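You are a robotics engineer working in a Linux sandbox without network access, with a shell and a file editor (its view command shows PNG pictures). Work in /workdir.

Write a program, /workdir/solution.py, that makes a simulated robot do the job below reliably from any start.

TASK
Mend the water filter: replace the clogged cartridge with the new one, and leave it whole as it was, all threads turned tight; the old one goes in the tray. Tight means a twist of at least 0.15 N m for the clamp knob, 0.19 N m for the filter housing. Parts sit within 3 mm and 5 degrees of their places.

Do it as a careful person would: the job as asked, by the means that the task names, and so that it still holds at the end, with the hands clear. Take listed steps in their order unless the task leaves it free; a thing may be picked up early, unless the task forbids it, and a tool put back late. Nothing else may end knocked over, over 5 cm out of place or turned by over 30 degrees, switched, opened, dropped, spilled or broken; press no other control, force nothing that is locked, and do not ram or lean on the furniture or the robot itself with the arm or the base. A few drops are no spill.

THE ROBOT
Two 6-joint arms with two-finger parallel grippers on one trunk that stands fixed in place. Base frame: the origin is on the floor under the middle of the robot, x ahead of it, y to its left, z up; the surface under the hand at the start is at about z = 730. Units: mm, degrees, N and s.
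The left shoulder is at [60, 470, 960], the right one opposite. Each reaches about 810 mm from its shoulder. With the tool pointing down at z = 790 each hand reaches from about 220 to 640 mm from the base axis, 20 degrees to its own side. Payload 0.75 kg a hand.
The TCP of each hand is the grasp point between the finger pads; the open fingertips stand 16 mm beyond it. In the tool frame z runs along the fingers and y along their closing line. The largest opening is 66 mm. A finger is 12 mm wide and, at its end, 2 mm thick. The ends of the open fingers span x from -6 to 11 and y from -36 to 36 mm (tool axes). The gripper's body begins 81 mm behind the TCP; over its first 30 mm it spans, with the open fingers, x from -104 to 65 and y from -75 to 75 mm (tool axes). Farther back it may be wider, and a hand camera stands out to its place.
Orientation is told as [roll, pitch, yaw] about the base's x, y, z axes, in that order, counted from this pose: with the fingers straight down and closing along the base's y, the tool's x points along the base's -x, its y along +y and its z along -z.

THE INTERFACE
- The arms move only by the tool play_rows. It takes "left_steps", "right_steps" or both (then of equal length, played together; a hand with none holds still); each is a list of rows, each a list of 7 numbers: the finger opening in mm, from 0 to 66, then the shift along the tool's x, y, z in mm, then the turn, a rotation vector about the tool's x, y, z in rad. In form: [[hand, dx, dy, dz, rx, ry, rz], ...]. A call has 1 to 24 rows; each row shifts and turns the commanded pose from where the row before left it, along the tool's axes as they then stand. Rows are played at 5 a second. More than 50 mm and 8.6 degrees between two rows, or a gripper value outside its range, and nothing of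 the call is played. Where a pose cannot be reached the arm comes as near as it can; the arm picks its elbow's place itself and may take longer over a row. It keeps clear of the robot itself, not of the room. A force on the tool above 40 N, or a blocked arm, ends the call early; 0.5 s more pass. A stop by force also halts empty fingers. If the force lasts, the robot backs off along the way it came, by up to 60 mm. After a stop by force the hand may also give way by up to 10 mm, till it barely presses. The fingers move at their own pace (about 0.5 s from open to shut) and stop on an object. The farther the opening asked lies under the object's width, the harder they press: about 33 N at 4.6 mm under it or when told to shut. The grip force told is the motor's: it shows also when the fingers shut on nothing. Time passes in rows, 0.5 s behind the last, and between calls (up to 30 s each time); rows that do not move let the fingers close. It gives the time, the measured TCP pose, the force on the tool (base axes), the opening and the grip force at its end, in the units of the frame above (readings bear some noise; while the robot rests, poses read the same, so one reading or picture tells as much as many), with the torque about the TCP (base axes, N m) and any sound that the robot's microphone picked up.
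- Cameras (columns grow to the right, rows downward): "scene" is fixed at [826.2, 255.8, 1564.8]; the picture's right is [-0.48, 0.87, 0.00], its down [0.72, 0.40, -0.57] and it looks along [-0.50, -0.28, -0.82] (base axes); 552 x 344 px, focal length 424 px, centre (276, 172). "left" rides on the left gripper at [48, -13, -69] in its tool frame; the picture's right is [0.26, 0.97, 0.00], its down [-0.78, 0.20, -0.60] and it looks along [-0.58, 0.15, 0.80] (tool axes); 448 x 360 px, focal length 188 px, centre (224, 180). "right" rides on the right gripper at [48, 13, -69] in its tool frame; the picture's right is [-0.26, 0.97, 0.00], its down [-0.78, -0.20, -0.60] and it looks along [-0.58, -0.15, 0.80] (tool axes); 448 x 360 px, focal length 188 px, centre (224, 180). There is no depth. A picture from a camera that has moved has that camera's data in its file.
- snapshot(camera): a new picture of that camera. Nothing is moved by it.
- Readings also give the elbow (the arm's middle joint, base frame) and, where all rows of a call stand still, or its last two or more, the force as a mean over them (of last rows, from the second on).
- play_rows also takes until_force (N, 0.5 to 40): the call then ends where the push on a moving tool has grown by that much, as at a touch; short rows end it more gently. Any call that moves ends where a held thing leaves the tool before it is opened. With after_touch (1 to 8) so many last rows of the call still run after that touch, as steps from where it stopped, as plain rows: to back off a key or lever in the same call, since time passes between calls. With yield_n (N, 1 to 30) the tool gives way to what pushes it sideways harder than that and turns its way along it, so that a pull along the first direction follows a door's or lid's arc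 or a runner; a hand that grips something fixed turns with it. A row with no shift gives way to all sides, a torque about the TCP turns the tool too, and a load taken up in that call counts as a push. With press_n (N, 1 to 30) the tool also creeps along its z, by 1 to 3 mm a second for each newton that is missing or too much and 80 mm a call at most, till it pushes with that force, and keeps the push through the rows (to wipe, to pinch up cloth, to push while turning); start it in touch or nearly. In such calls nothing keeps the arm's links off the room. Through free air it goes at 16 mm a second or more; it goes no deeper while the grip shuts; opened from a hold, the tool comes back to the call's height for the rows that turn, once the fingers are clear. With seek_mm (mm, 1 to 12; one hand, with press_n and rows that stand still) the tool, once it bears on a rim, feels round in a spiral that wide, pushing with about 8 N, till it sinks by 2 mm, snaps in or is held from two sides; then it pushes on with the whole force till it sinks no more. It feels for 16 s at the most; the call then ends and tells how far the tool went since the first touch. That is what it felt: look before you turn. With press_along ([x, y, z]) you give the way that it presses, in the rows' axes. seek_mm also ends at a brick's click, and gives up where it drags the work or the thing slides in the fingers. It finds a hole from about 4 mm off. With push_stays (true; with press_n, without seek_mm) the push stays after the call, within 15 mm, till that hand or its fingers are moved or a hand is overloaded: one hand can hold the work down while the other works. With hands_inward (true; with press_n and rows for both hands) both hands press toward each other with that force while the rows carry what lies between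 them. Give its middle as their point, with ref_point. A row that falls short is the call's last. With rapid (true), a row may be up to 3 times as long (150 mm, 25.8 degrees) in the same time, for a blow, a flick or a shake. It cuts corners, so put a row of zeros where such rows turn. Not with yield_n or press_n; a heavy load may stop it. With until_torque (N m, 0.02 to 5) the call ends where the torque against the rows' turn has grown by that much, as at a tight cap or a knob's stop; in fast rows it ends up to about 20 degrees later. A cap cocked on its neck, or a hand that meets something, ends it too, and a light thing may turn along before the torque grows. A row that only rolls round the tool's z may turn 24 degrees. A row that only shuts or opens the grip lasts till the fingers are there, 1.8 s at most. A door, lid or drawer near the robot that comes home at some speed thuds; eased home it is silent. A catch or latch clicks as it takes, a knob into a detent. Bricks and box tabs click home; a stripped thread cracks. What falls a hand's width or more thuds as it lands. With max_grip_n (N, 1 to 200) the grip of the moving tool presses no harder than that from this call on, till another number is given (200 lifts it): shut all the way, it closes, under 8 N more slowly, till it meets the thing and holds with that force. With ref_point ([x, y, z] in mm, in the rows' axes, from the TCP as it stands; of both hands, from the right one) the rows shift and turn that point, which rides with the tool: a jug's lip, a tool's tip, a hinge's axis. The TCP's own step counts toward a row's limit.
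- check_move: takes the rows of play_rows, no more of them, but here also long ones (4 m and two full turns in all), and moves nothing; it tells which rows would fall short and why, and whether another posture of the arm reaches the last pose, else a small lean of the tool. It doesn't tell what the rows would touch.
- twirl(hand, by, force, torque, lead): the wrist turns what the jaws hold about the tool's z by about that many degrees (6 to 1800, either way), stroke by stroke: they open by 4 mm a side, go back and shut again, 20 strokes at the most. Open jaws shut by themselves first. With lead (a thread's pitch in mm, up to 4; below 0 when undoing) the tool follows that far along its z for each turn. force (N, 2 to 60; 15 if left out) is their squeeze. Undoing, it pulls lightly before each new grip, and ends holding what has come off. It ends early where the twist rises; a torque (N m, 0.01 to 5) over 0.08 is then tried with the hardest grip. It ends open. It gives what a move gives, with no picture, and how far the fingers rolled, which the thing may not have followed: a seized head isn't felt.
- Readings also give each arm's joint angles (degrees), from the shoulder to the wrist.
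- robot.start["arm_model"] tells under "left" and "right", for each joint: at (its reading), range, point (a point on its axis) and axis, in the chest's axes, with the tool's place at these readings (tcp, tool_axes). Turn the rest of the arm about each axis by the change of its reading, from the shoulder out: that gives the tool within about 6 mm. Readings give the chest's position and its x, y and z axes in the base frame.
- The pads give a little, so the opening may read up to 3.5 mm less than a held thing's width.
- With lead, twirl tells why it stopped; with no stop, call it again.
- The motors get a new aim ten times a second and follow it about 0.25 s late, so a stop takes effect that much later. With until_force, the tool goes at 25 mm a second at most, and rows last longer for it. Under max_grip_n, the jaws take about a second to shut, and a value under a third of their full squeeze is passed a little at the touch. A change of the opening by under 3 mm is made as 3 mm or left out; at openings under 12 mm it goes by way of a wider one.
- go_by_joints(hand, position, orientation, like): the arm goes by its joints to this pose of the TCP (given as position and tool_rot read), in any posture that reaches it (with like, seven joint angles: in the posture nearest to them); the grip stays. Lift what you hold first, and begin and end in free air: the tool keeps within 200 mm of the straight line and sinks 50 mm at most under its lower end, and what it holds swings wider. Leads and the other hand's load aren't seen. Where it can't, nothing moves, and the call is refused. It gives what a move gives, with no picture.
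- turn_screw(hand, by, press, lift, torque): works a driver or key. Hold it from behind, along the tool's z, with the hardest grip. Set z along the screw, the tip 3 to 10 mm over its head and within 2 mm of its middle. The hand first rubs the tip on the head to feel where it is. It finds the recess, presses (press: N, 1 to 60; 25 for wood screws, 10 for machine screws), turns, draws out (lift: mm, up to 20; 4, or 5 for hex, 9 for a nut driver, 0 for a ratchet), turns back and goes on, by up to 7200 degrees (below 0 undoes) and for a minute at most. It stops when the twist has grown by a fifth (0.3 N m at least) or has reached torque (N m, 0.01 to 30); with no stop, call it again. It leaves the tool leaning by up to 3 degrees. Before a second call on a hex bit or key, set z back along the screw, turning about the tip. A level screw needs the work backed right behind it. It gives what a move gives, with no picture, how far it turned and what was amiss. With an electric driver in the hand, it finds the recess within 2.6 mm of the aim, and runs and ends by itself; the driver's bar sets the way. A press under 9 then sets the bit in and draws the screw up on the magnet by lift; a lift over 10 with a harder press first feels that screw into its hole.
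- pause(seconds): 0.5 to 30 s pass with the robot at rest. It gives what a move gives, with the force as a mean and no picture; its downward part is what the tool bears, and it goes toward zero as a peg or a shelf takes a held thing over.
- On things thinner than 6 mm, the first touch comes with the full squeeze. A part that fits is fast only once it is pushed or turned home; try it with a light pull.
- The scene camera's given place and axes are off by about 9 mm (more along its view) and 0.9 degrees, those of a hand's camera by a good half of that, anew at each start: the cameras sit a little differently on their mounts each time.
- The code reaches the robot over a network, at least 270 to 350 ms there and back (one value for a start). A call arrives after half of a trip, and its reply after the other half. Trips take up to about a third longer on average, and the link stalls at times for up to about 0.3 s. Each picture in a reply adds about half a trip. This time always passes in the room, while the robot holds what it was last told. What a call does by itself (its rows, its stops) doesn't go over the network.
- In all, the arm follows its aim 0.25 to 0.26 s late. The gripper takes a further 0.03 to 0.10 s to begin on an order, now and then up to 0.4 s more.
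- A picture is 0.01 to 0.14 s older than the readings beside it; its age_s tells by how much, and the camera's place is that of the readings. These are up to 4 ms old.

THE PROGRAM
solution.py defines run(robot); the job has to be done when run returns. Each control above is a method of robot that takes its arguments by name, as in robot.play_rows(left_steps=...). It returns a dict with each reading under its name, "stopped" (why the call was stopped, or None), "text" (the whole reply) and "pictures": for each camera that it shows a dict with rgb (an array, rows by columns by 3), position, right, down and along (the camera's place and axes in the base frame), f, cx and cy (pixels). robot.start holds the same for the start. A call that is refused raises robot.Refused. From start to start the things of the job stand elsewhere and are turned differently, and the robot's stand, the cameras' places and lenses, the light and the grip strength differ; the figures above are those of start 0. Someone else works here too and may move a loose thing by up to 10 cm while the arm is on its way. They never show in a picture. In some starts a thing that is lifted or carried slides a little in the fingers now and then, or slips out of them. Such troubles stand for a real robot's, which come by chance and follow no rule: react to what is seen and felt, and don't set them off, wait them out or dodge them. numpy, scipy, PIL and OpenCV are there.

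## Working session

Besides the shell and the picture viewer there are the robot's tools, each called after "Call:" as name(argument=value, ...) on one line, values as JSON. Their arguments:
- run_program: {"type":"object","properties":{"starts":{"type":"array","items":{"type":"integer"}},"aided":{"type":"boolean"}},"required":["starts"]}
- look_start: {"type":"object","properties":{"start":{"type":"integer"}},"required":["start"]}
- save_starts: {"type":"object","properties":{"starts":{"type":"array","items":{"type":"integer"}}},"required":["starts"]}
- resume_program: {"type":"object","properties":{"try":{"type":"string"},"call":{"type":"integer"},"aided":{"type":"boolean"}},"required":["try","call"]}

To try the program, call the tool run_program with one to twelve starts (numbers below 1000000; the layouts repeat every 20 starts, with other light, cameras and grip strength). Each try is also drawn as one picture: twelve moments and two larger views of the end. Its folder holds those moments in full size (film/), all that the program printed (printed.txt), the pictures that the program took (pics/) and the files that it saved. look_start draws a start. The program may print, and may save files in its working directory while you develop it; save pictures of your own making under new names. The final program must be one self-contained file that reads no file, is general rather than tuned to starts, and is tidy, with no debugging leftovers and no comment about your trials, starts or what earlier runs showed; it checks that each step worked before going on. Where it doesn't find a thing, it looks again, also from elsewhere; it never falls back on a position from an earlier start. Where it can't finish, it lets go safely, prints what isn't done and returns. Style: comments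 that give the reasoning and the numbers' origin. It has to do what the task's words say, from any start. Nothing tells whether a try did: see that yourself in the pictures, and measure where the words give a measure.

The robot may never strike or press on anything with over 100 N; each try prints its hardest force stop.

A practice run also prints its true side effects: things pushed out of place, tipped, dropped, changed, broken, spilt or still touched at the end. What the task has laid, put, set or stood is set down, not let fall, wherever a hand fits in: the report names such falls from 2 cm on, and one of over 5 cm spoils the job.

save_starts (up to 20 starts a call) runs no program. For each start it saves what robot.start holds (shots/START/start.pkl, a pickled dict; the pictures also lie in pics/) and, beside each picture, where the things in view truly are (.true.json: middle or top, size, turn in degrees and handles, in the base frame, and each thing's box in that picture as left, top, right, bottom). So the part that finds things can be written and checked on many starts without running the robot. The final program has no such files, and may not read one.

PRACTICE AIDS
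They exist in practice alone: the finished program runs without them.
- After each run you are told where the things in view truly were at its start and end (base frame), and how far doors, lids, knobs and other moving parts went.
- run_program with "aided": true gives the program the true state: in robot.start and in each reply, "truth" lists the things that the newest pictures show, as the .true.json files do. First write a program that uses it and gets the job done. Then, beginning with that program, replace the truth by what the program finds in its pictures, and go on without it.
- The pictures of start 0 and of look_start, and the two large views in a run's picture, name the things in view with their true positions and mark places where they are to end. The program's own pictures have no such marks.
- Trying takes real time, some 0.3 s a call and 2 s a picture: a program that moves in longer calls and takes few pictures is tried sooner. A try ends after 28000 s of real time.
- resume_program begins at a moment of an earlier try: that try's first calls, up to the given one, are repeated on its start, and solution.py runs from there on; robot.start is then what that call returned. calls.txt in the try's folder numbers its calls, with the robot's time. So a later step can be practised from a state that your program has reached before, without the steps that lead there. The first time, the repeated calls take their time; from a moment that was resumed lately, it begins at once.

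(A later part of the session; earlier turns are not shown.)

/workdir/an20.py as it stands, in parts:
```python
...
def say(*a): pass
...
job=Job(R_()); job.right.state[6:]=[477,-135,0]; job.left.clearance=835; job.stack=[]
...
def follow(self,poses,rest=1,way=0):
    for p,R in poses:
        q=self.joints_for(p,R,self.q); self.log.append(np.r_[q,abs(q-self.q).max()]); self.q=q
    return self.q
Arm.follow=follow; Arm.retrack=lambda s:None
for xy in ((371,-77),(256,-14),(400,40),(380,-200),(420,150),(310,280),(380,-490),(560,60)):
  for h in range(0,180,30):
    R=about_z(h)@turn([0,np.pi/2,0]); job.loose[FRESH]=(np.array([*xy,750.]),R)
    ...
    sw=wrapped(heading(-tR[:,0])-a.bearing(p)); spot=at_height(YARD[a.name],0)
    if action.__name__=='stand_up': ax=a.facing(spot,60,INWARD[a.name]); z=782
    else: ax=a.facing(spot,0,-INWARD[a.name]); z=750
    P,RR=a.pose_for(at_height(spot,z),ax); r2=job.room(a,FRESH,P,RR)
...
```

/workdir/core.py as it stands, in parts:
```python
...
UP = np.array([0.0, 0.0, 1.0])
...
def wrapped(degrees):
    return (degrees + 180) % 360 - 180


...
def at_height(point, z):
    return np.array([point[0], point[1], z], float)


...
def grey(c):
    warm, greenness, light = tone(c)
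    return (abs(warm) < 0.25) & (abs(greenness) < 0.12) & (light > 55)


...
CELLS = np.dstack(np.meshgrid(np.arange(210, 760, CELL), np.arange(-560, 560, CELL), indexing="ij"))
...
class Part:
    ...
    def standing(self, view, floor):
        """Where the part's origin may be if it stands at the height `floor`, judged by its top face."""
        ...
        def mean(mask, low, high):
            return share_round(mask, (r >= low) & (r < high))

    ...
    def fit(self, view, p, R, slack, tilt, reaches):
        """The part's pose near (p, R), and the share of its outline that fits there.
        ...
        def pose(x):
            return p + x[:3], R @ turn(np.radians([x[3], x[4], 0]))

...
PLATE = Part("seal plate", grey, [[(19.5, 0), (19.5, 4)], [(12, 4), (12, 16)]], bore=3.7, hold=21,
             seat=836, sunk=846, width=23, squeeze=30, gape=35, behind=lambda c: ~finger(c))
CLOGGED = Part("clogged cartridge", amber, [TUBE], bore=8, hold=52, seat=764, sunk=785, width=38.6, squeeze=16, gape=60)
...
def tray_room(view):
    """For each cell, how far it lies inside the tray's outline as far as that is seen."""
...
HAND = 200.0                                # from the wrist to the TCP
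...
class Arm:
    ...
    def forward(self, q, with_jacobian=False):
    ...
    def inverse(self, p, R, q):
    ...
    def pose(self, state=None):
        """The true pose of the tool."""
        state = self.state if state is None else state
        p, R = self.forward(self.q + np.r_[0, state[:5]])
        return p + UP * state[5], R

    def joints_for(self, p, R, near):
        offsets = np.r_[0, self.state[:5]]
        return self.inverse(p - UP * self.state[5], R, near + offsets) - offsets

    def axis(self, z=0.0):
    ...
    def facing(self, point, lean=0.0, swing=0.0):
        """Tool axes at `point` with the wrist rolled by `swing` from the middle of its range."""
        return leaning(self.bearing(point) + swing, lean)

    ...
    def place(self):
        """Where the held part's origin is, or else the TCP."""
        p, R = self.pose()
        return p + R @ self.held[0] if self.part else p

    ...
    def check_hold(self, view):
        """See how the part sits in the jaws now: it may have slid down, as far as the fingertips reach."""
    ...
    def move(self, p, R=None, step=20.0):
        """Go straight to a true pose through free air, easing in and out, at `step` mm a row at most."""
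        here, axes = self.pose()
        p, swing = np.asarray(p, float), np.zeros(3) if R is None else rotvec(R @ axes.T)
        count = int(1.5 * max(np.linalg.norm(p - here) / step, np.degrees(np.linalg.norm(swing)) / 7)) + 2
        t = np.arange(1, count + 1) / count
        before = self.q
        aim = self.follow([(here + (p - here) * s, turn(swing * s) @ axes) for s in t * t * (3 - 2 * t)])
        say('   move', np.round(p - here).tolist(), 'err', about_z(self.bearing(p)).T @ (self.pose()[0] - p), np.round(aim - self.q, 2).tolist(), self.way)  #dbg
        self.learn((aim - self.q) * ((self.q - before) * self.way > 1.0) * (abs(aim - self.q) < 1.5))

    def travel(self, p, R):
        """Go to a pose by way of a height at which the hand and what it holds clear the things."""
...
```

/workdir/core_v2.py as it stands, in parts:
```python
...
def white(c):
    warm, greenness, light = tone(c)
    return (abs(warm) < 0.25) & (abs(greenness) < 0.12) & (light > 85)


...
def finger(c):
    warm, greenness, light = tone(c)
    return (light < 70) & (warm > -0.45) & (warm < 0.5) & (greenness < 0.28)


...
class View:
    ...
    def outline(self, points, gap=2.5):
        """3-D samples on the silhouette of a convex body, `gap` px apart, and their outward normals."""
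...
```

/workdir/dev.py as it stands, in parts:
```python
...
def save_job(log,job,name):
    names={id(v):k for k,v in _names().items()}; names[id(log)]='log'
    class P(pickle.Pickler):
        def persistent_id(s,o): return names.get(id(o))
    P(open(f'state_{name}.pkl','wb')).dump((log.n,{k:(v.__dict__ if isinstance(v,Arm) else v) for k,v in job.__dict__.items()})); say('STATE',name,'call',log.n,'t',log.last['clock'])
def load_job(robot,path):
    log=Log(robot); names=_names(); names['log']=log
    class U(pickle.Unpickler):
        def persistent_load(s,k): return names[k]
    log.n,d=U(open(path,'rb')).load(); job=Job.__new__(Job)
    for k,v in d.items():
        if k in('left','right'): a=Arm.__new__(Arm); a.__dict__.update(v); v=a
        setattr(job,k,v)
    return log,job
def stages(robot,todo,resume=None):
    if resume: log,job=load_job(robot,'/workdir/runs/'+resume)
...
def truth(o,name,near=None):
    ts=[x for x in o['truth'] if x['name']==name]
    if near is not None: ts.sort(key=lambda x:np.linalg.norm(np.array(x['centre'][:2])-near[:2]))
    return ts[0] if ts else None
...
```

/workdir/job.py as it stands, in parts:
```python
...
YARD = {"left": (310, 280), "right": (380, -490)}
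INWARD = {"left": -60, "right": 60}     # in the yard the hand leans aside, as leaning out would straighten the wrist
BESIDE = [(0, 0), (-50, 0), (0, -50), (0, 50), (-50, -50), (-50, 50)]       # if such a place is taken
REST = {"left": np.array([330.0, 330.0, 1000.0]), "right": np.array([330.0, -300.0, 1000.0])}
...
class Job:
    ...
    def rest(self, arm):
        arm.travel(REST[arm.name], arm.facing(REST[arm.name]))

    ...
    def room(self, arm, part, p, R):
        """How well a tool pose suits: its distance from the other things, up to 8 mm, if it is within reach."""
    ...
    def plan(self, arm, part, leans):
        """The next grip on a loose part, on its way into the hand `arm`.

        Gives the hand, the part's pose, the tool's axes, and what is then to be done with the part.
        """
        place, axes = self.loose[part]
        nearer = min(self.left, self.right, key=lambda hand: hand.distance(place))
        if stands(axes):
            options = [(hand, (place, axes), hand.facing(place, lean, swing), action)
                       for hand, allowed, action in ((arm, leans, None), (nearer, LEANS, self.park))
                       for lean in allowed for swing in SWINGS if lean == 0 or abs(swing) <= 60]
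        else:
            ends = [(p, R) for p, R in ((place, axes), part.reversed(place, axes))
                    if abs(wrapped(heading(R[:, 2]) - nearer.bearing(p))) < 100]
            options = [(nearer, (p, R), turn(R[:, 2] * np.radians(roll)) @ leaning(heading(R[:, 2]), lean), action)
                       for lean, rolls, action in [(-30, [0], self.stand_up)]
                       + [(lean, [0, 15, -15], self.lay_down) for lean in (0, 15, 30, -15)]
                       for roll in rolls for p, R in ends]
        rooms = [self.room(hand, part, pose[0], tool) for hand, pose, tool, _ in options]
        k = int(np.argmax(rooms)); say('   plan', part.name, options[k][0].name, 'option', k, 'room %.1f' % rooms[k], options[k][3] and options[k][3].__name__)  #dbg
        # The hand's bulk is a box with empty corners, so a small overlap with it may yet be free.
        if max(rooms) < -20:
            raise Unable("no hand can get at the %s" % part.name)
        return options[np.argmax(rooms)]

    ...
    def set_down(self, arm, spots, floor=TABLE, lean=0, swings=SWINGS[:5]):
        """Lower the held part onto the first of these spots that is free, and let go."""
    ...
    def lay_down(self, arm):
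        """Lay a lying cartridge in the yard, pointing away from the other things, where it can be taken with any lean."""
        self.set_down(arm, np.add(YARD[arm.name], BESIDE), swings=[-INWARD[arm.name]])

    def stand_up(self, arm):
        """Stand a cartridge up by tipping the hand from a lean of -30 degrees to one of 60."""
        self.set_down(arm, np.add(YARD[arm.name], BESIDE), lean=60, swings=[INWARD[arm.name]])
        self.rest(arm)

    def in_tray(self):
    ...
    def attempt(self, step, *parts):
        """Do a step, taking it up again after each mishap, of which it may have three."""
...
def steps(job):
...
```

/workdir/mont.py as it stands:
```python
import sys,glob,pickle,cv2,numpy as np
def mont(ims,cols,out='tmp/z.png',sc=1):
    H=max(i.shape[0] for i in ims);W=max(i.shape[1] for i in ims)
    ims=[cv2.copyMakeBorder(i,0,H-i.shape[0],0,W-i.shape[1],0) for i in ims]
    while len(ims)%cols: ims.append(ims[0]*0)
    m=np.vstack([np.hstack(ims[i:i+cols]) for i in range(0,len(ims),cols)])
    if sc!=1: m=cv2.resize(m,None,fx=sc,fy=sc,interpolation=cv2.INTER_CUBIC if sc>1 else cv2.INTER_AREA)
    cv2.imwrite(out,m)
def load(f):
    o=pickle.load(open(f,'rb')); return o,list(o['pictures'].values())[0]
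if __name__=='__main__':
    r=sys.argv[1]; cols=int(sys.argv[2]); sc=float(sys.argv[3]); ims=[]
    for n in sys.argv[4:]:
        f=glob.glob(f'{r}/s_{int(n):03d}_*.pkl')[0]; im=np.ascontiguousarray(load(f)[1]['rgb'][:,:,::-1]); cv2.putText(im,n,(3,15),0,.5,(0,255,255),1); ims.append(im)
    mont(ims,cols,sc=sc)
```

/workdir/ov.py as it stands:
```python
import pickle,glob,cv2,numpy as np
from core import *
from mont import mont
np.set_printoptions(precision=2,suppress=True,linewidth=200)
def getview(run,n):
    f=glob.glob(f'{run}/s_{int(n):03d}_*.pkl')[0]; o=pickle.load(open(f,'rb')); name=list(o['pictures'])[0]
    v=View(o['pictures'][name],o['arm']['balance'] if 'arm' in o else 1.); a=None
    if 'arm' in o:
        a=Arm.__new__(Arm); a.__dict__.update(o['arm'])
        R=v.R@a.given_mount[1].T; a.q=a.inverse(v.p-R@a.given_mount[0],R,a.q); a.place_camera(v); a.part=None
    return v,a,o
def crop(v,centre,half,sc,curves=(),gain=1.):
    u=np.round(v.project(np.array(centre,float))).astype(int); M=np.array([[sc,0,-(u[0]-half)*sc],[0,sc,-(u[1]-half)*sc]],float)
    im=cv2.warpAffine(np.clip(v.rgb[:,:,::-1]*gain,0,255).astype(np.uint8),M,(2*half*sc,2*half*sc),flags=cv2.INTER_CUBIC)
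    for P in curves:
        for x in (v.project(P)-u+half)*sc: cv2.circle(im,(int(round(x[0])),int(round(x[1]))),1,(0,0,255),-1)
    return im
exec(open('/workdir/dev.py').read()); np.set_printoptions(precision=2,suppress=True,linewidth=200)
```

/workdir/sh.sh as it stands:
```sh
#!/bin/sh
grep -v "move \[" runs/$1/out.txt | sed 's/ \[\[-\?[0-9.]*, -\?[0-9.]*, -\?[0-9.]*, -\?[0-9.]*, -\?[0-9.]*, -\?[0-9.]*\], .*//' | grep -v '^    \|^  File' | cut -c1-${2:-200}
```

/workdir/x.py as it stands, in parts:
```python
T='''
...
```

View /workdir/start0/pics/000_scene.png

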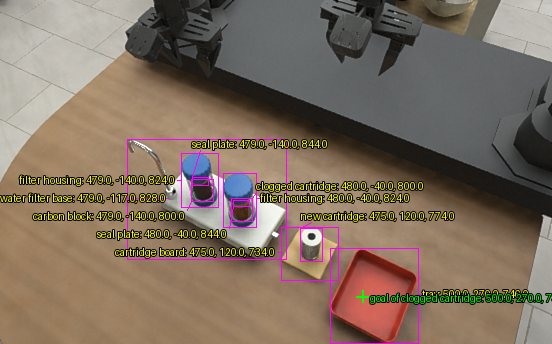

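```bash
cd /workdir && python3 - <<'E'
s=open('core.py').read()
old=s[s.index("        here, axes = self.pose()\n        p, swing = np.asarray"):s.index("        say('   move'")]
new='''        here, axes = self.pose()
        before = self.q
        # The tool turns as it would if the joints went straight, so the wrist is never wound past its stops.
        change = self.joints_for(p, axes if R is None else R, np.r_[before[:3], 0, 60, 0]) - before
        change[5] = wrapped(before[5] + change[5]) - before[5]
        count = int(1.5 * max(np.linalg.norm(p - here) / step, abs(change).max() / 7)) + 2
        t = np.arange(1, count + 1) / count
        aim = self.follow([(here + (p - here) * s, self.forward(before + self.offsets() + change * s)[1])
                           for s in t * t * (3 - 2 * t)])
'''
s=s.replace(old,new)
s=s.replace('''    def joints_for(self, p, R, near):
        offsets = np.r_[0, self.state[:5]]
        return self.inverse(p - UP * self.state[5], R, near + offsets) - offsets
''','''    def offsets(self):
        return np.r_[0, self.state[:5]]

    def joints_for(self, p, R, near):
        return self.inverse(p - UP * self.state[5], R, near + self.offsets()) - self.offsets()
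''')
open('core.py','w').write(s)
s=open('job.py').read()
s=s.replace('''                       for lean, rolls, action in [(-30, [0], self.stand_up)]
                       + [(lean, [0, 15, -15], self.lay_down) for lean in (0, 15, 30, -15)]
                       for roll in rolls for p, R in ends]''','''                       for lean, roll, action in [(-30, 0, self.stand_up)]
                       + [(lean, roll, self.lay_down) for roll in (0, 14, -14, 28, -28) for lean in (0, 15, -15, 30, 45)]
                       for p, R in ends]''')
open('job.py','w').write(s)
E
cat > an21.py <<'E'
exec(open('an20.py').read().split('for xy in')[0])
a=job.right
for yard in ((380,-490),(330,-490),(430,-490)):
  for sw in (40,60,80,100,120):
    out=[]
    for lean in (50,60,70):
        p=at_height(yard,782); q=a.joints_for(p,a.facing(p,lean,sw),np.r_[a.q0[:3],0,60,0]); out.append(q.round().tolist())
    print(yard,sw,out)
E
python3 an21.py; sed -i 's/(560,60))/(560,60),(585,-20),(600,150))/' an20.py; python3 an20.py | awk 'NR%4==2 || /no hand|\(5|\(6/'
```

```text
(380, -490) 40 [[-29.0, 25.0, 146.0, 107.0, 47.0, -169.0], [-34.0, 32.0, 146.0, 109.0, 59.0, -178.0], [-38.0, 41.0, 144.0, 107.0, 71.0, -185.0]]
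(380, -490) 60 [[-32.0, 28.0, 136.0, 78.0, 52.0, -159.0], [-36.0, 34.0, 134.0, 81.0, 61.0, -167.0], [-39.0, 41.0, 132.0, 82.0, 71.0, -172.0]]
(380, -490) 80 [[-31.0, 32.0, 124.0, 57.0, 60.0, -153.0], [-34.0, 37.0, 122.0, 60.0, 69.0, -159.0], [-36.0, 44.0, 118.0, 63.0, 78.0, -163.0]]
(380, -490) 100 [[-27.0, 36.0, 113.0, 43.0, 70.0, -153.0], [-29.0, 42.0, 109.0, 46.0, 79.0, -156.0], [-31.0, 48.0, 105.0, 48.0, 87.0, -159.0]]
(380, -490) 120 [[-22.0, 40.0, 103.0, 31.0, 80.0, -156.0], [-24.0, 46.0, 98.0, 34.0, 89.0, -158.0], [-25.0, 52.0, 93.0, 36.0, 98.0, -159.0]]
(330, -490) 40 [[-37.0, 24.0, 155.0, 106.0, 50.0, -178.0], [-43.0, 33.0, 154.0, 105.0, 61.0, -187.0], [-48.0, 42.0, 151.0, 101.0, 72.0, -194.0]]
(330, -490) 60 [[-39.0, 25.0, 144.0, 77.0, 51.0, -167.0], [-43.0, 33.0, 142.0, 78.0, 61.0, -174.0], [-47.0, 40.0, 140.0, 77.0, 70.0, -180.0]]
(330, -490) 80 [[-36.0, 28.0, 134.0, 57.0, 58.0, -160.0], [-40.0, 35.0, 131.0, 58.0, 67.0, -166.0], [-42.0, 42.0, 127.0, 59.0, 75.0, -170.0]]
(330, -490) 100 [[-31.0, 32.0, 124.0, 42.0, 67.0, -159.0], [-34.0, 38.0, 120.0, 44.0, 75.0, -162.0], [-36.0, 44.0, 116.0, 45.0, 84.0, -165.0]]
(330, -490) 120 [[-25.0, 35.0, 115.0, 30.0, 75.0, -161.0], [-27.0, 42.0, 110.0, 32.0, 84.0, -163.0], [-28.0, 48.0, 105.0, 34.0, 92.0, -164.0]]
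(430, -490) 40 [[-24.0, 27.0, 137.0, 105.0, 44.0, -160.0], [-28.0, 33.0, 137.0, 110.0, 56.0, -170.0], [-31.0, 40.0, 136.0, 111.0, 69.0, -177.0]]
(430, -490) 60 [[-27.0, 31.0, 126.0, 77.0, 52.0, -150.0], [-31.0, 36.0, 125.0, 82.0, 61.0, -159.0], [-34.0, 42.0, 123.0, 84.0, 71.0, -165.0]]
(430, -490) 80 [[-27.0, 36.0, 114.0, 57.0, 62.0, -146.0], [-30.0, 41.0, 111.0, 61.0, 71.0, -152.0], [-32.0, 47.0, 108.0, 65.0, 79.0, -156.0]]
(430, -490) 100 [[-24.0, 41.0, 101.0, 43.0, 74.0, -147.0], [-26.0, 46.0, 97.0, 47.0, 83.0, -150.0], [-28.0, 52.0, 93.0, 51.0, 91.0, -152.0]]
(430, -490) 120 [[-20.0, 46.0, 90.0, 32.0, 86.0, -151.0], [-21.0, 52.0, 84.0, 35.0, 95.0, -152.0], [-22.0, 58.0, 79.0, 39.0, 104.0, -153.0]]
(371, -77) 30 r lay_down sw -22 room -13 8 min [-3.6 -7.2 67.6 -0.  30.2 -0. ] max [ 51.6  45.6 127.3   0.1  81.7  59.9   3.8] bend 30
(371, -77) 150 r lay_down sw 98 room -5 8 min [ -3.6  -7.2  67.6  -0.1  30.2 -98.4] max [ 51.7  45.6 127.3   0.1  81.7  59.9   6.9] bend 30
(256, -14) 90 r lay_down sw 23 room 8 8 min [ -3.6  -7.2  69.4  -0.   30.2 -23.3] max [ 66.7  44.8 127.3   0.1  81.   59.9   3.8] bend 30
(400, 40) 30 l stand_up sw 82 room 8 8 min [   2.8   -9.    44.8    0.    61.4 -167.6] max [ 41.7  63.  137.7  79.5  92.9  70.6   6.9] bend 61
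(400, 40) 150 l lay_down sw 20 room 8 8 min [27.4 -9.  35.9  0.  29.4 -0. ] max [ 50.5  62.1 128.8   0.1  90.   59.9   5.8] bend 29
(380, -200) 90 r lay_down sw 50 room 0 8 min [ -3.7  -7.3 102.8 -21.   28.5 -40.1] max [ 45.5  30.4 127.5   0.1  77.6  59.8   6.5] bend 29
(420, 150) 30 l stand_up sw 72 room 8 8 min [   2.8   -9.    68.6    0.    61.4 -167.6] max [ 31.2  52.3 137.7  79.5  87.7  56.4   6.8] bend 61
(420, 150) 150 l lay_down sw 11 room 8 8 min [27.4 -9.  69.7  0.  29.4 -0. ] max [ 40.9  47.6 128.8   0.1  77.4  59.9   5.3] bend 29
(310, 280) 90 l stand_up sw -48 room 8 8 min [   2.8   -9.    99.9  -20.1   61.4 -167.6] max [ 52.3  36.3 137.7  79.5  86.7  -0.    6.5] bend 61
(380, -490) 30 r lay_down sw 34 room 8 8 min [ -3.6  -7.2 108.8  -0.1  30.2 -33.6] max [ 32.2  22.6 127.3   0.1  77.6  59.9   6.4] bend 30
(380, -490) 150 r stand_up sw -24 room 8 8 min [ -37.4   -6.3   89.5   -0.    61.4 -166.6] max [ 32.2  40.5 136.6  79.7  98.5  17.8   6.6] bend 61
(560, 60) 0 l lay_down sw 39 room 8 8 min [ 27.4  -9.   43.7 -68.   31.8  -0. ] max [ 55.8  63.5 136.7   0.   77.4 140.8   6.5] bend 32
(560, 60) 30 l lay_down sw 77 room 8 8 min [ 27.4  -9.   41.1 -67.7  31.9  -0. ] max [ 55.9  65.4 136.4   0.   77.4 140.6   6.5] bend 32
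(560, 60) 60 l lay_down sw -78 room 8 8 min [ 27.4  -9.   50.4 -10.8  29.  -72.6] max [ 44.2  60.  129.2   0.1  77.4  59.7   6.6] bend 29Traceback (most recent call last):
  File "/workdir/an20.py", line 26, in <module>
    a.travel(P+UP*55,RR); a.move(P,RR); a.part=None; a.move(P+UP*50); job.rest(a)
    ~~~~~~~~^^^^^^^^^^^^
  File "<string>", line 782, in travel
  File "<string>", line 766, in move
  File "/workdir/an20.py", line 11, in follow
    q=self.joints_for(p,R,self.q); self.log.append(np.r_[q,abs(q-self.q).max()]); self.q=q
  File "<string>", line 544, in joints_for
  File "<string>", line 522, in inverse
Unable: the left arm cannot reach [541.  47. 887.]
```

```bash
cd /workdir && python3 - <<'E'
s=open('core.py').read()
old=s[s.index("        here, axes = self.pose()\n        before = self.q"):s.index("        say('   move'")]
new='''        here, axes = self.pose()
        before, R = self.q, axes if R is None else R
        # The tool turns as it would if the joints went straight, so the wrist is never wound past its stops.
        change = self.joints_for(p, R, np.r_[before[:3], 0, 60, 0]) - before
        change[5] = wrapped(before[5] + change[5]) - before[5]
        count = int(1.5 * max(np.linalg.norm(p - here) / step, abs(change).max() / 7)) + 2
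        t = np.arange(1, count + 1) / count
        poses = []
        for s in t * t * (3 - 2 * t):
            turned = self.forward(before + self.offsets() + change * s)[1]
            # Seen from above it is the wrist that goes straight, which keeps it within reach all the way.
            bulge = at_height(HAND * (turned - axes - (R - axes) * s)[:, 2], 0)
            poses.append((here + (p - here) * s + bulge, turned))
        aim = self.follow(poses)
'''
s=s.replace(old,new)
open('core.py','w').write(s)
s=open('job.py').read()
s=s.replace('''INWARD = {"left": -60, "right": 60}     # in the yard the hand leans aside, as leaning out would straighten the wrist
''','''INWARD = {"left": -1, "right": 1}
''')
s=s.replace("swings=[-INWARD[arm.name]]","swings=[-60 * INWARD[arm.name]]").replace("swings=[INWARD[arm.name]]","swings=[95 * INWARD[arm.name]]")
s=s.replace('''from a lean of -30 degrees to one of 60."""''','''from a lean of -30 degrees to one of 60.

        The hand leans to the side, since leaning outward would straighten the wrist.
        """''')
open('job.py','w').write(s)
s=open('an20.py').read()
s=s.replace("60,INWARD[a.name]","60,95*INWARD[a.name]").replace("0,-INWARD[a.name]","0,-60*INWARD[a.name]")
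open('an20.py','w').write(s)
E
python3 an20.py | awk 'NR%6==2 || /no hand|\(5|\(6/'
```

```text
(371, -77) 30 r lay_down sw -22 room -13 8 min [-3.6 -7.2 67.6 -0.  30.2 -0. ] max [ 51.6  45.6 127.3   0.1  81.7  59.9   3.8] bend 30
(256, -14) 30 r lay_down sw -37 room 8 8 min [-3.6 -7.2 69.4 -0.  30.2 -0. ] max [ 66.7  44.8 127.3   0.1  81.   59.9   3.8] bend 30
(400, 40) 30 l stand_up sw 82 room 8 8 min [   9.    -9.    44.8    0.    73.9 -157.3] max [ 41.7  63.  118.7  48.1  92.9  70.6   6.8] bend 74
(380, -200) 30 r lay_down sw -10 room 8 8 min [ -3.8  -7.3  88.5 -30.6  29.8  -0. ] max [ 52.1  40.4 127.8   0.1  82.9  59.7   4.1] bend 30
(420, 150) 30 l stand_up sw 72 room 8 8 min [   9.    -9.    68.6    0.    73.4 -157.3] max [ 31.2  52.3 118.7  48.1  87.7  56.4   6.8] bend 73
(310, 280) 30 l stand_up sw 67 room 8 8 min [   9.    -9.   111.7    0.    54.5 -157.3] max [ 27.4  40.4 118.7  48.1  86.7  41.4   6.7] bend 55
(380, -490) 30 r lay_down sw 34 room 8 8 min [ -3.6  -7.2 108.8  -0.1  30.2 -33.6] max [ 32.2  22.6 127.3   0.1  77.6  59.9   6.4] bend 30
(560, 60) 0 l lay_down sw 39 room 8 8 min [ 27.4  -9.4  43.7 -68.   31.8  -0. ] max [ 55.3  63.5 136.6   0.   77.4 140.8   6.6] bend 32
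(560, 60) 30 l lay_down sw 77 room 8 8 min [ 27.4  -9.4  41.1 -67.7  31.9  -0. ] max [ 55.4  65.4 136.4   0.   77.4 140.6   6.6] bend 32
(560, 60) 60 l lay_down sw -78 room 8 8 min [ 27.4  -9.   50.4 -10.8  29.  -72.6] max [ 44.1  60.  129.2   0.1  77.4  59.7   6.6] bend 29
(560, 60) 90 l lay_down sw -49 room 8 8 min [  27.4   -9.5   39.5  -88.2   53.8 -174.2] max [ 64.9  88.7 137.8  48.6 135.   -0.    7.4] bend 54
(560, 60) 120 l lay_down sw -20 room 8 8 min [  27.4   -9.5   60.8  -88.2   23.3 -174.2] max [ 64.9  88.7 137.8  48.3 135.   -0.    8.1] bend 23
(560, 60) 150 l lay_down sw 9 room 8 8 min [ 27.4  -9.4  38.8 -68.   31.8  -0. ] max [ 55.3  65.5 136.6   0.   77.4 140.8   6.6] bend 32
(585, -20) 0 r lay_down sw -54 room -5 2 min [  23.5   -6.4   45.7  -94.6   31.8 -178.1] max [ 47.3  88.6 132.9  -0.  135.  177.6   6.8] bend 32
(585, -20) 30 r lay_down sw -11 room 2 1 min [  23.5   -6.4   52.3  -94.4   18.3 -177.7] max [ 43.3  88.6 133.   -0.  135.  177.9   6.8] bend 18
(585, -20) 60 r lay_down sw 6 room 2 2 min [  23.5   -6.4   39.2  -94.6   38.7 -178.1] max [ 32.7  88.6 132.9  49.7 135.  177.6   7.1] bend 39
(585, -20) 90 r lay_down sw 65 room -5 8 min [ 14.   -7.3  43.7 -67.7  25.9 -73.4] max [ 38.3  63.8 135.8  18.7  77.6 139.9   6.5] bend 26
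(585, -20) 120 no hand can get at the new cartridge
(585, -20) 150 no hand can get at the new cartridge
(600, 150) 0 l lay_down sw 31 room 8 8 min [ 27.4  -9.4  59.3 -68.   31.8  -0. ] max [ 55.3  56.5 136.6   0.   77.4 140.8   6.6] bend 32
(600, 150) 30 l lay_down sw 61 room 8 8 min [  27.4   -9.5   47.3  -88.2   61.1 -174.2] max [ 64.9  88.7 137.8   0.  135.   97.1   6.5] bend 61
(600, 150) 60 l lay_down sw 91 room 8 8 min [27.4 -9.  35.9 -0.2 29.5 -0. ] max [ 37.3  63.1 128.5   0.1  77.4  90.7   5.3] bend 29
(600, 150) 90 l lay_down sw -57 room 8 8 min [  21.3   -9.5   42.3  -88.2   59.7 -174.2] max [ 64.9  88.7 137.8  49.7 135.   -0.    7.7] bend 60
(600, 150) 120 l lay_down sw -28 room 8 8 min [ 27.3  -9.4  45.9 -68.   31.8 -46.3] max [ 55.3  62.5 136.6  23.1  77.4 140.8   7. ] bend 32
(600, 150) 150 l lay_down sw 1 room 8 8 min [ 27.4  -9.4  51.5 -68.   31.8  -0. ] max [ 55.3  60.  136.6   0.   77.4 140.8   6.6] bend 32
```

```bash
cd /workdir && sed -i 's/swings=\[-60 \* INWARD/swings=[-80 * INWARD/' job.py && sed -i 's/-60\*INWARD/-80*INWARD/; s/(380,-490),/(380,-490),(370,-495),(315,275),/; s/range(0,180,30)/range(5,180,30)/' an20.py && python3 an20.py | awk '/no hand|\(5|\(6|-49|27[0-9]\)/'
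```

```text
(380, -490) 5 r stand_up sw 9 room 8 8 min [ -31.4   -9.3   95.8   -3.5   69.  -156.5] max [ 32.2  40.9 123.1  48.3  97.7  -0.    7. ] bend 69
(380, -490) 35 r stand_up sw 39 room 8 8 min [ -31.4   -9.3   99.9  -16.    64.4 -156.5] max [ 32.2  40.9 123.1  48.3  95.4  -0.    7. ] bend 64
(380, -490) 65 r lay_down sw 69 room 8 8 min [ -3.6  -7.2 108.8  -0.1  30.2 -68.6] max [ 32.2  22.6 127.3   0.1  77.6  79.9   6.7] bend 30
(380, -490) 95 r stand_up sw -76 room 8 8 min [ -31.4   -9.3  108.8   -0.    52.4 -156.5] max [ 32.2  40.9 123.1  48.3  93.4  52.1   7. ] bend 52
(380, -490) 125 r stand_up sw -47 room 8 8 min [ -31.4   -9.3   96.8   -0.    64.7 -156.5] max [ 32.2  40.9 123.1  48.3  93.4  33.8   7. ] bend 65
(380, -490) 155 r stand_up sw -20 room 8 8 min [ -31.4   -9.3   88.6   -0.    72.3 -156.5] max [ 32.2  41.  123.1  48.3  99.4  14.5   7. ] bend 72
(370, -495) 5 r stand_up sw 10 room 8 8 min [ -31.4   -9.3   98.3   -3.9   67.6 -156.5] max [ 32.2  40.9 123.1  48.3  97.1  -0.    7. ] bend 68
(370, -495) 35 r stand_up sw 40 room 8 8 min [ -31.4   -9.3  102.5  -16.5   62.9 -156.5] max [ 32.2  40.9 123.1  48.3  95.1  -0.    7. ] bend 63
(370, -495) 65 r lay_down sw 70 room 8 8 min [ -4.6  -7.8 108.8  -0.1  29.  -69.6] max [ 32.2  22.6 129.4   0.1  77.6  79.9   6.6] bend 29
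(370, -495) 95 r stand_up sw 100 room 8 8 min [ -31.4   -9.3  108.8  -49.3   40.7 -156.5] max [ 32.2  40.9 129.6  48.3  93.4  -0.    7. ] bend 41
(370, -495) 125 r stand_up sw -46 room 8 8 min [ -31.4   -9.3   98.8   -0.    63.8 -156.5] max [ 32.2  40.9 123.1  48.3  93.4  32.6   7. ] bend 64
(370, -495) 155 r stand_up sw -19 room 8 8 min [ -31.4   -9.3   91.1   -0.    71.1 -156.5] max [ 32.2  40.9 123.1  48.3  98.6  13.5   7. ] bend 71
(315, 275) 5 l stand_up sw 42 room 8 8 min [   9.    -9.   105.3    0.    63.4 -157.3] max [ 27.7  40.4 118.7  48.1  86.7  27.    6.7] bend 63
(315, 275) 35 l stand_up sw 72 room 8 8 min [   9.    -9.   111.7    0.    53.2 -157.3] max [ 27.4  40.4 118.7  48.1  86.7  44.9   6.8] bend 53
(315, 275) 65 l stand_up sw -72 room 8 8 min [   9.    -9.   111.7  -31.3   54.2 -157.3] max [ 57.6  40.4 120.2  48.1  86.7  -0.    6.7] bend 54
(315, 275) 95 l stand_up sw -44 room 8 8 min [   9.    -9.   100.   -18.    66.  -157.3] max [ 50.8  40.4 118.7  48.1  86.7  -0.    6.7] bend 66
(315, 275) 125 l stand_up sw -16 room 8 8 min [   9.    -9.    92.5   -6.5   72.9 -157.3] max [ 42.5  41.3 118.7  48.1  90.9  -0.    6.8] bend 73
(315, 275) 155 l stand_up sw 11 room 8 8 min [   9.    -9.    91.9    0.    73.5 -157.3] max [ 33.8  41.6 118.7  48.1  91.5   7.7   6.8] bend 73
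(560, 60) 5 l lay_down sw 44 room 8 8 min [ 27.4  -9.   39.1 -49.3  40.7  -0. ] max [ 55.5  65.4 129.1   0.   77.4 141.    6.7] bend 41
(560, 60) 35 l lay_down sw 74 room 8 8 min [27.4 -9.  52.8  0.  29.5 -0. ] max [ 37.3  59.  128.3  13.9  77.4  80.    6.3] bend 30
(560, 60) 65 l lay_down sw -73 room 8 8 min [ 27.4  -9.   47.5 -14.2  29.  -66.1] max [ 44.8  61.3 129.3   0.1  77.4  79.8   6.6] bend 29
(560, 60) 95 l lay_down sw -44 room 8 8 min [ 27.4  -9.1  45.  -79.   48.  -82. ] max [ 63.7  88.5 132.3  49.8 136.3 175.5   8.2] bend 48
(560, 60) 125 l lay_down sw -15 room 8 8 min [ 27.4  -9.   37.3 -49.3  40.7 -24.7] max [ 55.5  66.1 129.1  12.8  77.4 141.    6.9] bend 41
(560, 60) 155 l lay_down sw 14 room 8 8 min [ 27.4  -9.   37.7 -49.3  40.7  -0. ] max [ 55.5  66.  129.1   0.   77.4 141.    6.7] bend 41
(585, -20) 5 r lay_down sw -49 room -5 0 min [ 22.3  -6.3  49.5 -85.2  26.5  -0. ] max [ 46.2  88.7 126.6  -0.  136.9 173.7   7.8] bend 26
(585, -20) 35 r lay_down sw -6 room 2 0 min [ 22.4  -6.3  53.4 -84.9  15.5  -0. ] max [ 42.   88.6 126.7  -0.  136.9 174.    7.8] bend 16
(585, -20) 65 r lay_down sw 24 room 2 0 min [ 22.4  -6.3  45.  -84.9  30.5 -63. ] max [ 34.7  88.6 126.7  44.7 136.9 174.    7.8] bend 30
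(585, -20) 95 r lay_down sw 70 room -5 8 min [ 14.4  -6.3  41.6 -49.1  28.8 -83.9] max [ 37.2  64.6 128.2  25.3  77.6 140.3   6.8] bend 29
(585, -20) 125 no hand can get at the new cartridge
(585, -20) 155 no hand can get at the new cartridge
(600, 150) 5 l lay_down sw 36 room 8 8 min [ 27.4  -9.   56.7 -49.3  40.7  -0. ] max [ 55.5  57.7 129.1   0.   77.4 141.    6.7] bend 41
(600, 150) 35 l lay_down sw 66 room 8 8 min [ 27.4  -9.1  39.2 -79.   67.5  -0. ] max [ 63.7  88.5 132.3   0.  136.3 175.5   8.2] bend 68
(600, 150) 65 l lay_down sw -85 room 8 8 min [ 27.4  -9.   36.9 -30.3  30.8 -95. ] max [ 46.7  63.8 130.1  16.6  77.4 116.    6.9] bend 31
(600, 150) 95 l lay_down sw -52 room 8 8 min [ 21.7  -9.1  47.9 -79.   54.  -90.8] max [ 63.7  88.5 132.3  51.2 136.3 175.5   8.2] bend 54
(600, 150) 125 l lay_down sw -23 room 8 8 min [ 27.4  -9.   47.7 -49.3  40.7 -39.8] max [ 55.5  61.7 129.1  20.4  77.4 141.    6.8] bend 41
(600, 150) 155 l lay_down sw 5 room 8 8 min [ 27.4  -9.   51.3 -49.3  34.7  -0. ] max [ 55.5  60.1 129.1   0.   77.4 141.    6.7] bend 35
```

```bash
cd /workdir && python3 - <<'E'
s=open('job.py').read()
s=s.replace('''        self.set_down(arm, np.add(YARD[arm.name], BESIDE), swings=[-80 * INWARD[arm.name]])
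''','''        lean = -np.degrees(np.arcsin(arm.pose()[1][2, 0]))
        self.set_down(arm, np.add(YARD[arm.name], BESIDE), lean=lean, swings=[-80 * INWARD[arm.name]])
''')
open('job.py','w').write(s)
s=open('an20.py').read()
s=s.replace("a.facing(spot,0,-80","a.facing(spot,-np.degrees(np.arcsin(tR[2,0])),-80")
open('an20.py','w').write(s)
s=open('dev.py').read()
s=s.replace("{k:(v.__dict__ if isinstance(v,Arm) else v) for k,v in job.__dict__.items()}","{k:(v.name if k=='active' else v.__dict__ if isinstance(v,Arm) else v) for k,v in job.__dict__.items()}")
s=s.replace("    return log,job\n","    job.active=getattr(job,job.active)\n    return log,job\n")
s+='''
def full(robot,resume=None,first=0,last=99,extra=()):
    todo=[(str(k),f's=steps(job)[{k}]; say("#",s[0]); job.attempt(*s[1:])') for k in range(first,min(last+1,12))]
    stages(robot,todo+([('end','job.rest(job.active); print("Done",log.n,log.last["clock"])')] if last>=11 else [])+list(extra),resume)
'''
open('dev.py','w').write(s)
E
python3 an20.py | awk '/no hand|\(5|\(6/' | cut -c1-150 | awk 'NR%3==1'; ./sh.sh 022_start4 150 | sed -n '/call 5[0-9][0-9]\|^5[0-9][0-9]/p' | head -30; ls runs/022_start4/s_*; ls runs/022_start1/s_* | tail -20
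```

```text
(560, 60) 5 l lay_down sw 44 room 8 8 min [ 27.4  -9.   39.1 -49.3  40.7  -0. ] max [ 55.5  65.4 129.1   0.   77.4 141.    6.7] bend 41
(560, 60) 95 l lay_down sw -44 room 8 8 min [ 27.4  -9.1  45.  -57.9  48.  -82. ] max [ 62.9  68.2 127.9  49.8  77.4 155.    6.8] bend 48
(585, -20) 5 r lay_down sw -49 room -5 8 min [ 21.5  -6.3  49.5 -57.6  26.5  -0. ] max [ 46.2  64.4 125.6  -0.   77.9 153.8   6.7] bend 26
(585, -20) 95 r lay_down sw 70 room -5 8 min [ 14.4  -6.3  41.6 -49.1  28.8 -83.9] max [ 37.2  64.6 128.2  25.3  77.6 140.3   6.8] bend 29
(600, 150) 5 l lay_down sw 36 room 8 8 min [ 27.4  -9.   56.7 -49.3  40.7  -0. ] max [ 55.5  57.7 129.1   0.   77.4 141.    6.7] bend 41
(600, 150) 95 l lay_down sw -52 room 8 8 min [ 21.7  -9.1  47.9 -57.9  53.5 -90.8] max [ 62.9  66.8 127.9  51.2  77.4 155.    6.8] bend 53
504  r p [ 478.2 -140.9  829.4] r [  0.1   0.6 -91.7] F [0.6 0.  1.9] T [-0.06, -0.22, 0.01] w 38.9 g 15.6  
508 look True (303, 131, 359) [0.54, -0.6, -2.34, 0.83, -0.97, 1.93, 478.4, -139.15, -0.05]
STATE j call 509 t 765.5
STATE k call 533 t 800.9
538 look True (196, 51, 212) [0.55, -0.64, -2.34, 0.89, -0.98, 2.2, 478.65, -139.4, -0.16]
556 look True (213, 63, 245) [0.56, -0.64, -2.4, 0.93, -0.98, 2.1, 478.48, -139.76, -0.14]
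567 look True (211, 61, 241) [0.57, -0.64, -2.45, 0.96, -0.98, 2.17, 478.36, -140.08, -0.14]
580  r p [ 479.2 -140.7  858.8] r [  0.4   0.4 -91.4] F [ 1.2 -0.3  1.4] T [0.07, -0.13, 0.04] w 22.7 g 33.4  
584 look True (261, 103, 290) [0.56, -0.63, -2.47, 0.96, -0.99, 2.45, 478.5, -140.04, -0.09]
STATE l call 585 t 861.1
runs/022_start4/s_003_left.pkl
runs/022_start4/s_005_left.pkl
runs/022_start4/s_007_left.pkl
runs/022_start4/s_009_left.pkl
runs/022_start4/s_013_right.pkl
runs/022_start4/s_015_right.pkl
runs/022_start4/s_017_right.pkl
runs/022_start4/s_019_right.pkl
runs/022_start4/s_022_right.pkl
runs/022_start4/s_048_right.pkl
runs/022_start4/s_050_right.pkl
runs/022_start4/s_053_right.pkl
runs/022_start4/s_055_right.pkl
runs/022_start4/s_057_right.pkl
runs/022_start4/s_060_right.pkl
runs/022_start4/s_079_right.pkl
runs/022_start4/s_084_right.pkl
runs/022_start4/s_089_right.pkl
runs/022_start4/s_130_right.pkl
runs/022_start4/s_146_right.pkl
runs/022_start4/s_163_right.pkl
runs/022_start4/s_168_right.pkl
runs/022_start4/s_173_right.pkl
runs/022_start4/s_178_right.pkl
runs/022_start4/s_183_right.pkl
runs/022_start4/s_188_right.pkl
runs/022_start4/s_193_right.pkl
runs/022_start4/s_205_right.pkl
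runs/022_start4/s_221_right.pkl
runs/022_start4/s_249_right.pkl
runs/022_start4/s_265_right.pkl
runs/022_start4/s_327_right.pkl
runs/022_start4/s_341_left.pkl
runs/022_start4/s_344_left.pkl
runs/022_start4/s_347_left.pkl
runs/022_start4/s_349_left.pkl
runs/022_start4/s_365_left.pkl
runs/022_start4/s_372_left.pkl
runs/022_start4/s_375_left.pkl
runs/022_start4/s_386_left.pkl
runs/022_start4/s_388_left.pkl
runs/022_start4/s_391_left.pkl
runs/022_start4/s_393_left.pkl
runs/022_start4/s_410_left.pkl
runs/022_start4/s_417_left.pkl
runs/022_start4/s_431_right.pkl
runs/022_start4/s_435_right.pkl
runs/022_start4/s_437_right.pkl
runs/022_start4/s_453_right.pkl
runs/022_start4/s_461_right.pkl
runs/022_start4/s_505_right.pkl
runs/022_start4/s_508_right.pkl
runs/022_start4/s_509_right.pkl
runs/022_start4/s_513_right.pkl
runs/022_start4/s_517_right.pkl
runs/022_start4/s_519_right.pkl
runs/022_start4/s_530_right.pkl
runs/022_start4/s_538_right.pkl
runs/022_start4/s_556_right.pkl
runs/022_start4/s_567_right.pkl
runs/022_start4/s_581_right.pkl
runs/022_start4/s_584_right.pkl
runs/022_start4/s_585_right.pkl
runs/022_start4/s_589_right.pkl
runs/022_start4/s_593_right.pkl
runs/022_start4/s_595_right.pkl
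runs/022_start4/s_609_right.pkl
runs/022_start4/s_617_right.pkl
runs/022_start4/s_628_right.pkl
runs/022_start1/s_348_left.pkl
runs/022_start1/s_351_left.pkl
runs/022_start1/s_353_left.pkl
runs/022_start1/s_368_left.pkl
runs/022_start1/s_375_left.pkl
runs/022_start1/s_377_left.pkl
runs/022_start1/s_379_left.pkl
runs/022_start1/s_382_left.pkl
runs/022_start1/s_388_left.pkl
runs/022_start1/s_390_left.pkl
runs/022_start1/s_392_left.pkl
runs/022_start1/s_395_left.pkl
runs/022_start1/s_401_left.pkl
runs/022_start1/s_403_left.pkl
runs/022_start1/s_405_left.pkl
runs/022_start1/s_408_left.pkl
runs/022_start1/s_415_left.pkl
runs/022_start1/s_417_left.pkl
runs/022_start1/s_419_left.pkl
runs/022_start1/s_422_left.pkl
```

```bash
cd /workdir && cat > an22.py <<'E'
from ov import *
import core
def say(*a): print(*a)
core.say=say
for run,ns in (('runs/022_start1',(368,375,377,379,382,388,390,392,395)),('runs/022_start4',(341,365,372,375))):
  for n in ns:
    v,a,o=getview(run,n); room=tray_room(v); t=truth(o,'tray'); print(run[-6:],n,o['part'],'room %.0f'%room.max(),CELLS[room>room.max()-3].mean(0),t and t['centre'])
print('plate')
for n in (513,517,519,530,538,556,567,581):
    v,a,o=getview('runs/022_start4',n); t=[x['centre'] for x in o['truth'] if x['name']=='seal plate']
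    if o['part']=='seal plate':
        a.part=PLATE; h=a.held[0].copy(); a.check_hold(v); print(n,h,a.held[0],a.place(),t)
    else: print(n,[(p,round(s,2)) for p,R,s in [PLATE.fit(v,p,np.eye(3),6.,.5,(8,5,3,2)) for p in PLATE.standing(v,733)]],t)
print('slide')
for n in (368,375,377):
    v,a,o=getview('runs/022_start1',n); t=truth(o,'clogged cartridge'); a.part=CLOGGED; p,R=a.pose(); a.held=(a.held[0]+R.T@UP*-10,a.held[1]); h=a.held[0].copy(); a.check_hold(v); print(n,h,a.held[0],a.place()-UP*16,t and t['centre'])
E
python3 an22.py
```

```text
start1 368 clogged cartridge room 0 [484.  -1.] [550.0, 220.0, 746.0]
start1 375 clogged cartridge room 54 [528.04 223.3 ] [550.0, 220.0, 746.0]
start1 377 clogged cartridge room 47 [580.  218.5] [550.0, 220.0, 746.0]
start1 379 clogged cartridge room 64 [547.27 213.09] [550.0, 220.0, 746.0]
start1 382 clogged cartridge room 70 [559.29 217.88] [550.0, 220.0, 746.0]
start1 388 clogged cartridge room 46 [538.8  220.36] [550.0, 220.0, 746.0]
start1 390 clogged cartridge room 48 [578.39 212.77] [550.0, 220.0, 746.0]
start1 392 clogged cartridge room 64 [542.13 214.53] [550.0, 220.0, 746.0]
start1 395 clogged cartridge room 70 [557.64 217.91] [550.0, 220.0, 746.0]
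start4 341 None room 68 [500.68 298.53] [500.0, 290.0, 746.0]
start4 365 clogged cartridge room 0 [484.  -1.] [500.0, 290.0, 746.0]
start4 372 clogged cartridge room 50 [472.32 287.55] [500.0, 290.0, 746.0]
start4 375 clogged cartridge room 68 [494.55 296.82] [500.0, 290.0, 746.0]
plate
513 [(array([322.42, -85.48, 752.43]), np.float64(0.82)), (array([ 575.67, -122.8 ,  756.55]), np.float64(0.06)), (array([ 625.2 , -140.1 ,  755.29]), np.float64(0.15)), (array([551.96, -62.72, 753.43]), np.float64(0.3))] [[319.0, -89.0, 738.0], [477.0, -235.0, 844.0]]
517 [(array([314.33, -91.09, 749.46]), np.float64(0.19)), (array([570.67, 554.  , 755.39]), np.float64(0.25)), (array([ 602., -166.,  754.]), np.float64(0.0)), (array([ 518.16, -188.08,  753.68]), np.float64(0.09))] [[319.0, -89.0, 738.0], [477.0, -235.0, 844.0]]
519 [(array([314.5 , -92.29, 749.07]), np.float64(0.15)), (array([ 543.91, -157.72,  753.58]), np.float64(0.02)), (array([ 655.34, -161.98,  752.36]), np.float64(0.17)), (array([ 466.76, -171.55,  752.93]), np.float64(0.26))] [[319.0, -89.0, 738.0], [477.0, -235.0, 844.0]]
   hold seal plate 0.0 share 0.51 [1.42, 0.49, 1.5] tilt [-0.11  0.79  0.  ]
530 [-0.23 -0.    0.98] [1.42 0.49 1.5 ] [319.9  -87.35 751.1 ] [[318.0, -88.0, 738.0], [477.0, -235.0, 844.0]]
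   hold seal plate 0.0 share 0.62 [1.82, 0.59, 1.3] tilt [-0.01 -0.02 -0.  ]
538 [0.92 0.31 2.35] [1.82 0.59 1.3 ] [ 477.05 -136.08  905.5 ] [[476.0, -132.0, 892.0], [477.0, -235.0, 844.0]]
   hold seal plate 0.0 share 0.58 [1.81, 0.59, 1.34] tilt [0.01 0.04 0.  ]
556 [0.92 0.31 2.35] [1.81 0.59 1.34] [ 478.4  -138.31  886.71] [[477.0, -134.0, 873.0], [477.0, -235.0, 844.0]]
   hold seal plate 0.0 share 0.61 [1.83, 0.59, 1.32] tilt [0.02 0.05 0.  ]
567 [0.92 0.31 2.35] [1.83 0.59 1.32] [ 477.71 -138.92  885.16] [[476.0, -135.0, 871.0], [477.0, -235.0, 844.0]]
   hold seal plate 0.0 share 0.52 [1.94, 0.6, 0.91] tilt [ 0.01 -0.01  0.  ]
581 [0.92 0.31 2.35] [1.94 0.6  0.91] [ 478.54 -138.64  857.89] [[477.0, -135.0, 844.0], [477.0, -235.0, 844.0]]
slide
   hold clogged cartridge 0.0 share 0.28 [0.4, 0.05, 9.77] tilt [-0.07 -0.05  0.02]
368 [ 2.05 -0.01  9.58] [0.4  0.05 9.77] [315.99  13.56 771.74] [314.0, 14.0, 766.0]
   hold clogged cartridge 0.0 share 0.23 [2.48, -0.01, 9.17] tilt [-0.37 -0.71  0.09]
   hold clogged cartridge 30.0 share 0.54 [7.74, -0.14, 37.72] tilt [-0.45 -0.31  0.12]
375 [-2.04  0.3   9.95] [ 7.74 -0.14 37.72] [500.51 244.14 925.68] [494.0, 248.0, 921.0]
   hold clogged cartridge 0.0 share 0.25 [2.41, 0.09, 9.61] tilt [-0.51 -0.72  0.13]
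   hold clogged cartridge 30.0 share 0.67 [8.46, -0.06, 36.87] tilt [-0.36 -0.67  0.09]
377 [-1.95  0.31  9.95] [ 8.46 -0.06 36.87] [414.65 248.37 929.71] [408.0, 252.0, 924.0]
```

```bash
cd /workdir && grep -n "PLATE = " -A2 core_v2.py; ./sh.sh 022_start4 250 | grep -i "plate" | head; cat > an23.py <<'E'
from ov import *
ims=[]
for n in (513,517,519):
    v,a,o=getview('runs/022_start4',n); p=np.array([321.5,-86.5,752.])
    for q in PLATE.standing(v,733)[:1]:
        p2,R,s=PLATE.fit(v,q,np.eye(3),6.,.5,(8,5,3,2)); print(n,q,p2,s)
    p2,R,s=PLATE.fit(v,p,np.eye(3),6.,.5,(8,5,3,2)); print(n,p2,s)
    ims.append(crop(v,p-UP*10,70,3,[v.outline(x[0]+p2,6)[0] for x in PLATE.shapes]))
    m=np.dstack([grey(v.rgb),finger(v.rgb),white(v.rgb)])*255.; v.rgb=m.astype(np.float32); ims.append(crop(v,p-UP*10,70,3))
mont(ims[::2]+ims[1::2],3)
E
python3 an23.py
```

```text
296:PLATE = Part("seal plate", white, [[(19.5, 0), (19.5, 4)], [(12, 4), (12, 16)]], bore=3.7,
297-             hold=21, seat=836, width=23, squeeze=30, gape=35)
298-CLOGGED = Part("clogged cartridge", amber, [TUBE], bore=8, hold=62, seat=764, width=38.6, squeeze=16, gape=66)
===== e job.take_out(PLATE)
   hold seal plate share 0.49 [1.44, 0.43, 1.58] tilt [0.  0.9 0. ]
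===== k job.pick(r,PLATE)
   locate seal plate [320. -88. 754.] [322.7 -85.2 752.6] share 0.65
   locate seal plate [320.  -90.  752.6] [321.5 -87.4 751.4] share 0.60
   locate seal plate [320.  -90.  751.4] [321.1 -87.5 751.3] share 0.55
   hold seal plate share 0.36 [0.92, 0.31, 2.35] tilt [-0.2  0.6  0. ]
===== l job.thread_onto_rod(PLATE,836); show(r); tr(log,"seal plate"
   hold seal plate share 0.16 [1.4, 0.3, 1.88] tilt [-0.1  0.  -0. ]
   hold seal plate share 0.12 [1.31, 0.27, 2.14] tilt [-0.3  0.4  0. ]
513 [316. -90. 754.] [322.42 -85.48 752.43] 0.8235294117647058
513 [323.25 -84.57 750.3 ] 0.7794117647058824
517 [314. -92. 754.] [314.33 -91.09 749.46] 0.1865671641791045
517 [321.7  -87.31 750.38] 0.875
519 [312. -94. 754.] [314.5  -92.29 749.07] 0.14935064935064934
519 [321.07 -87.48 750.99] 0.7210884353741497
```

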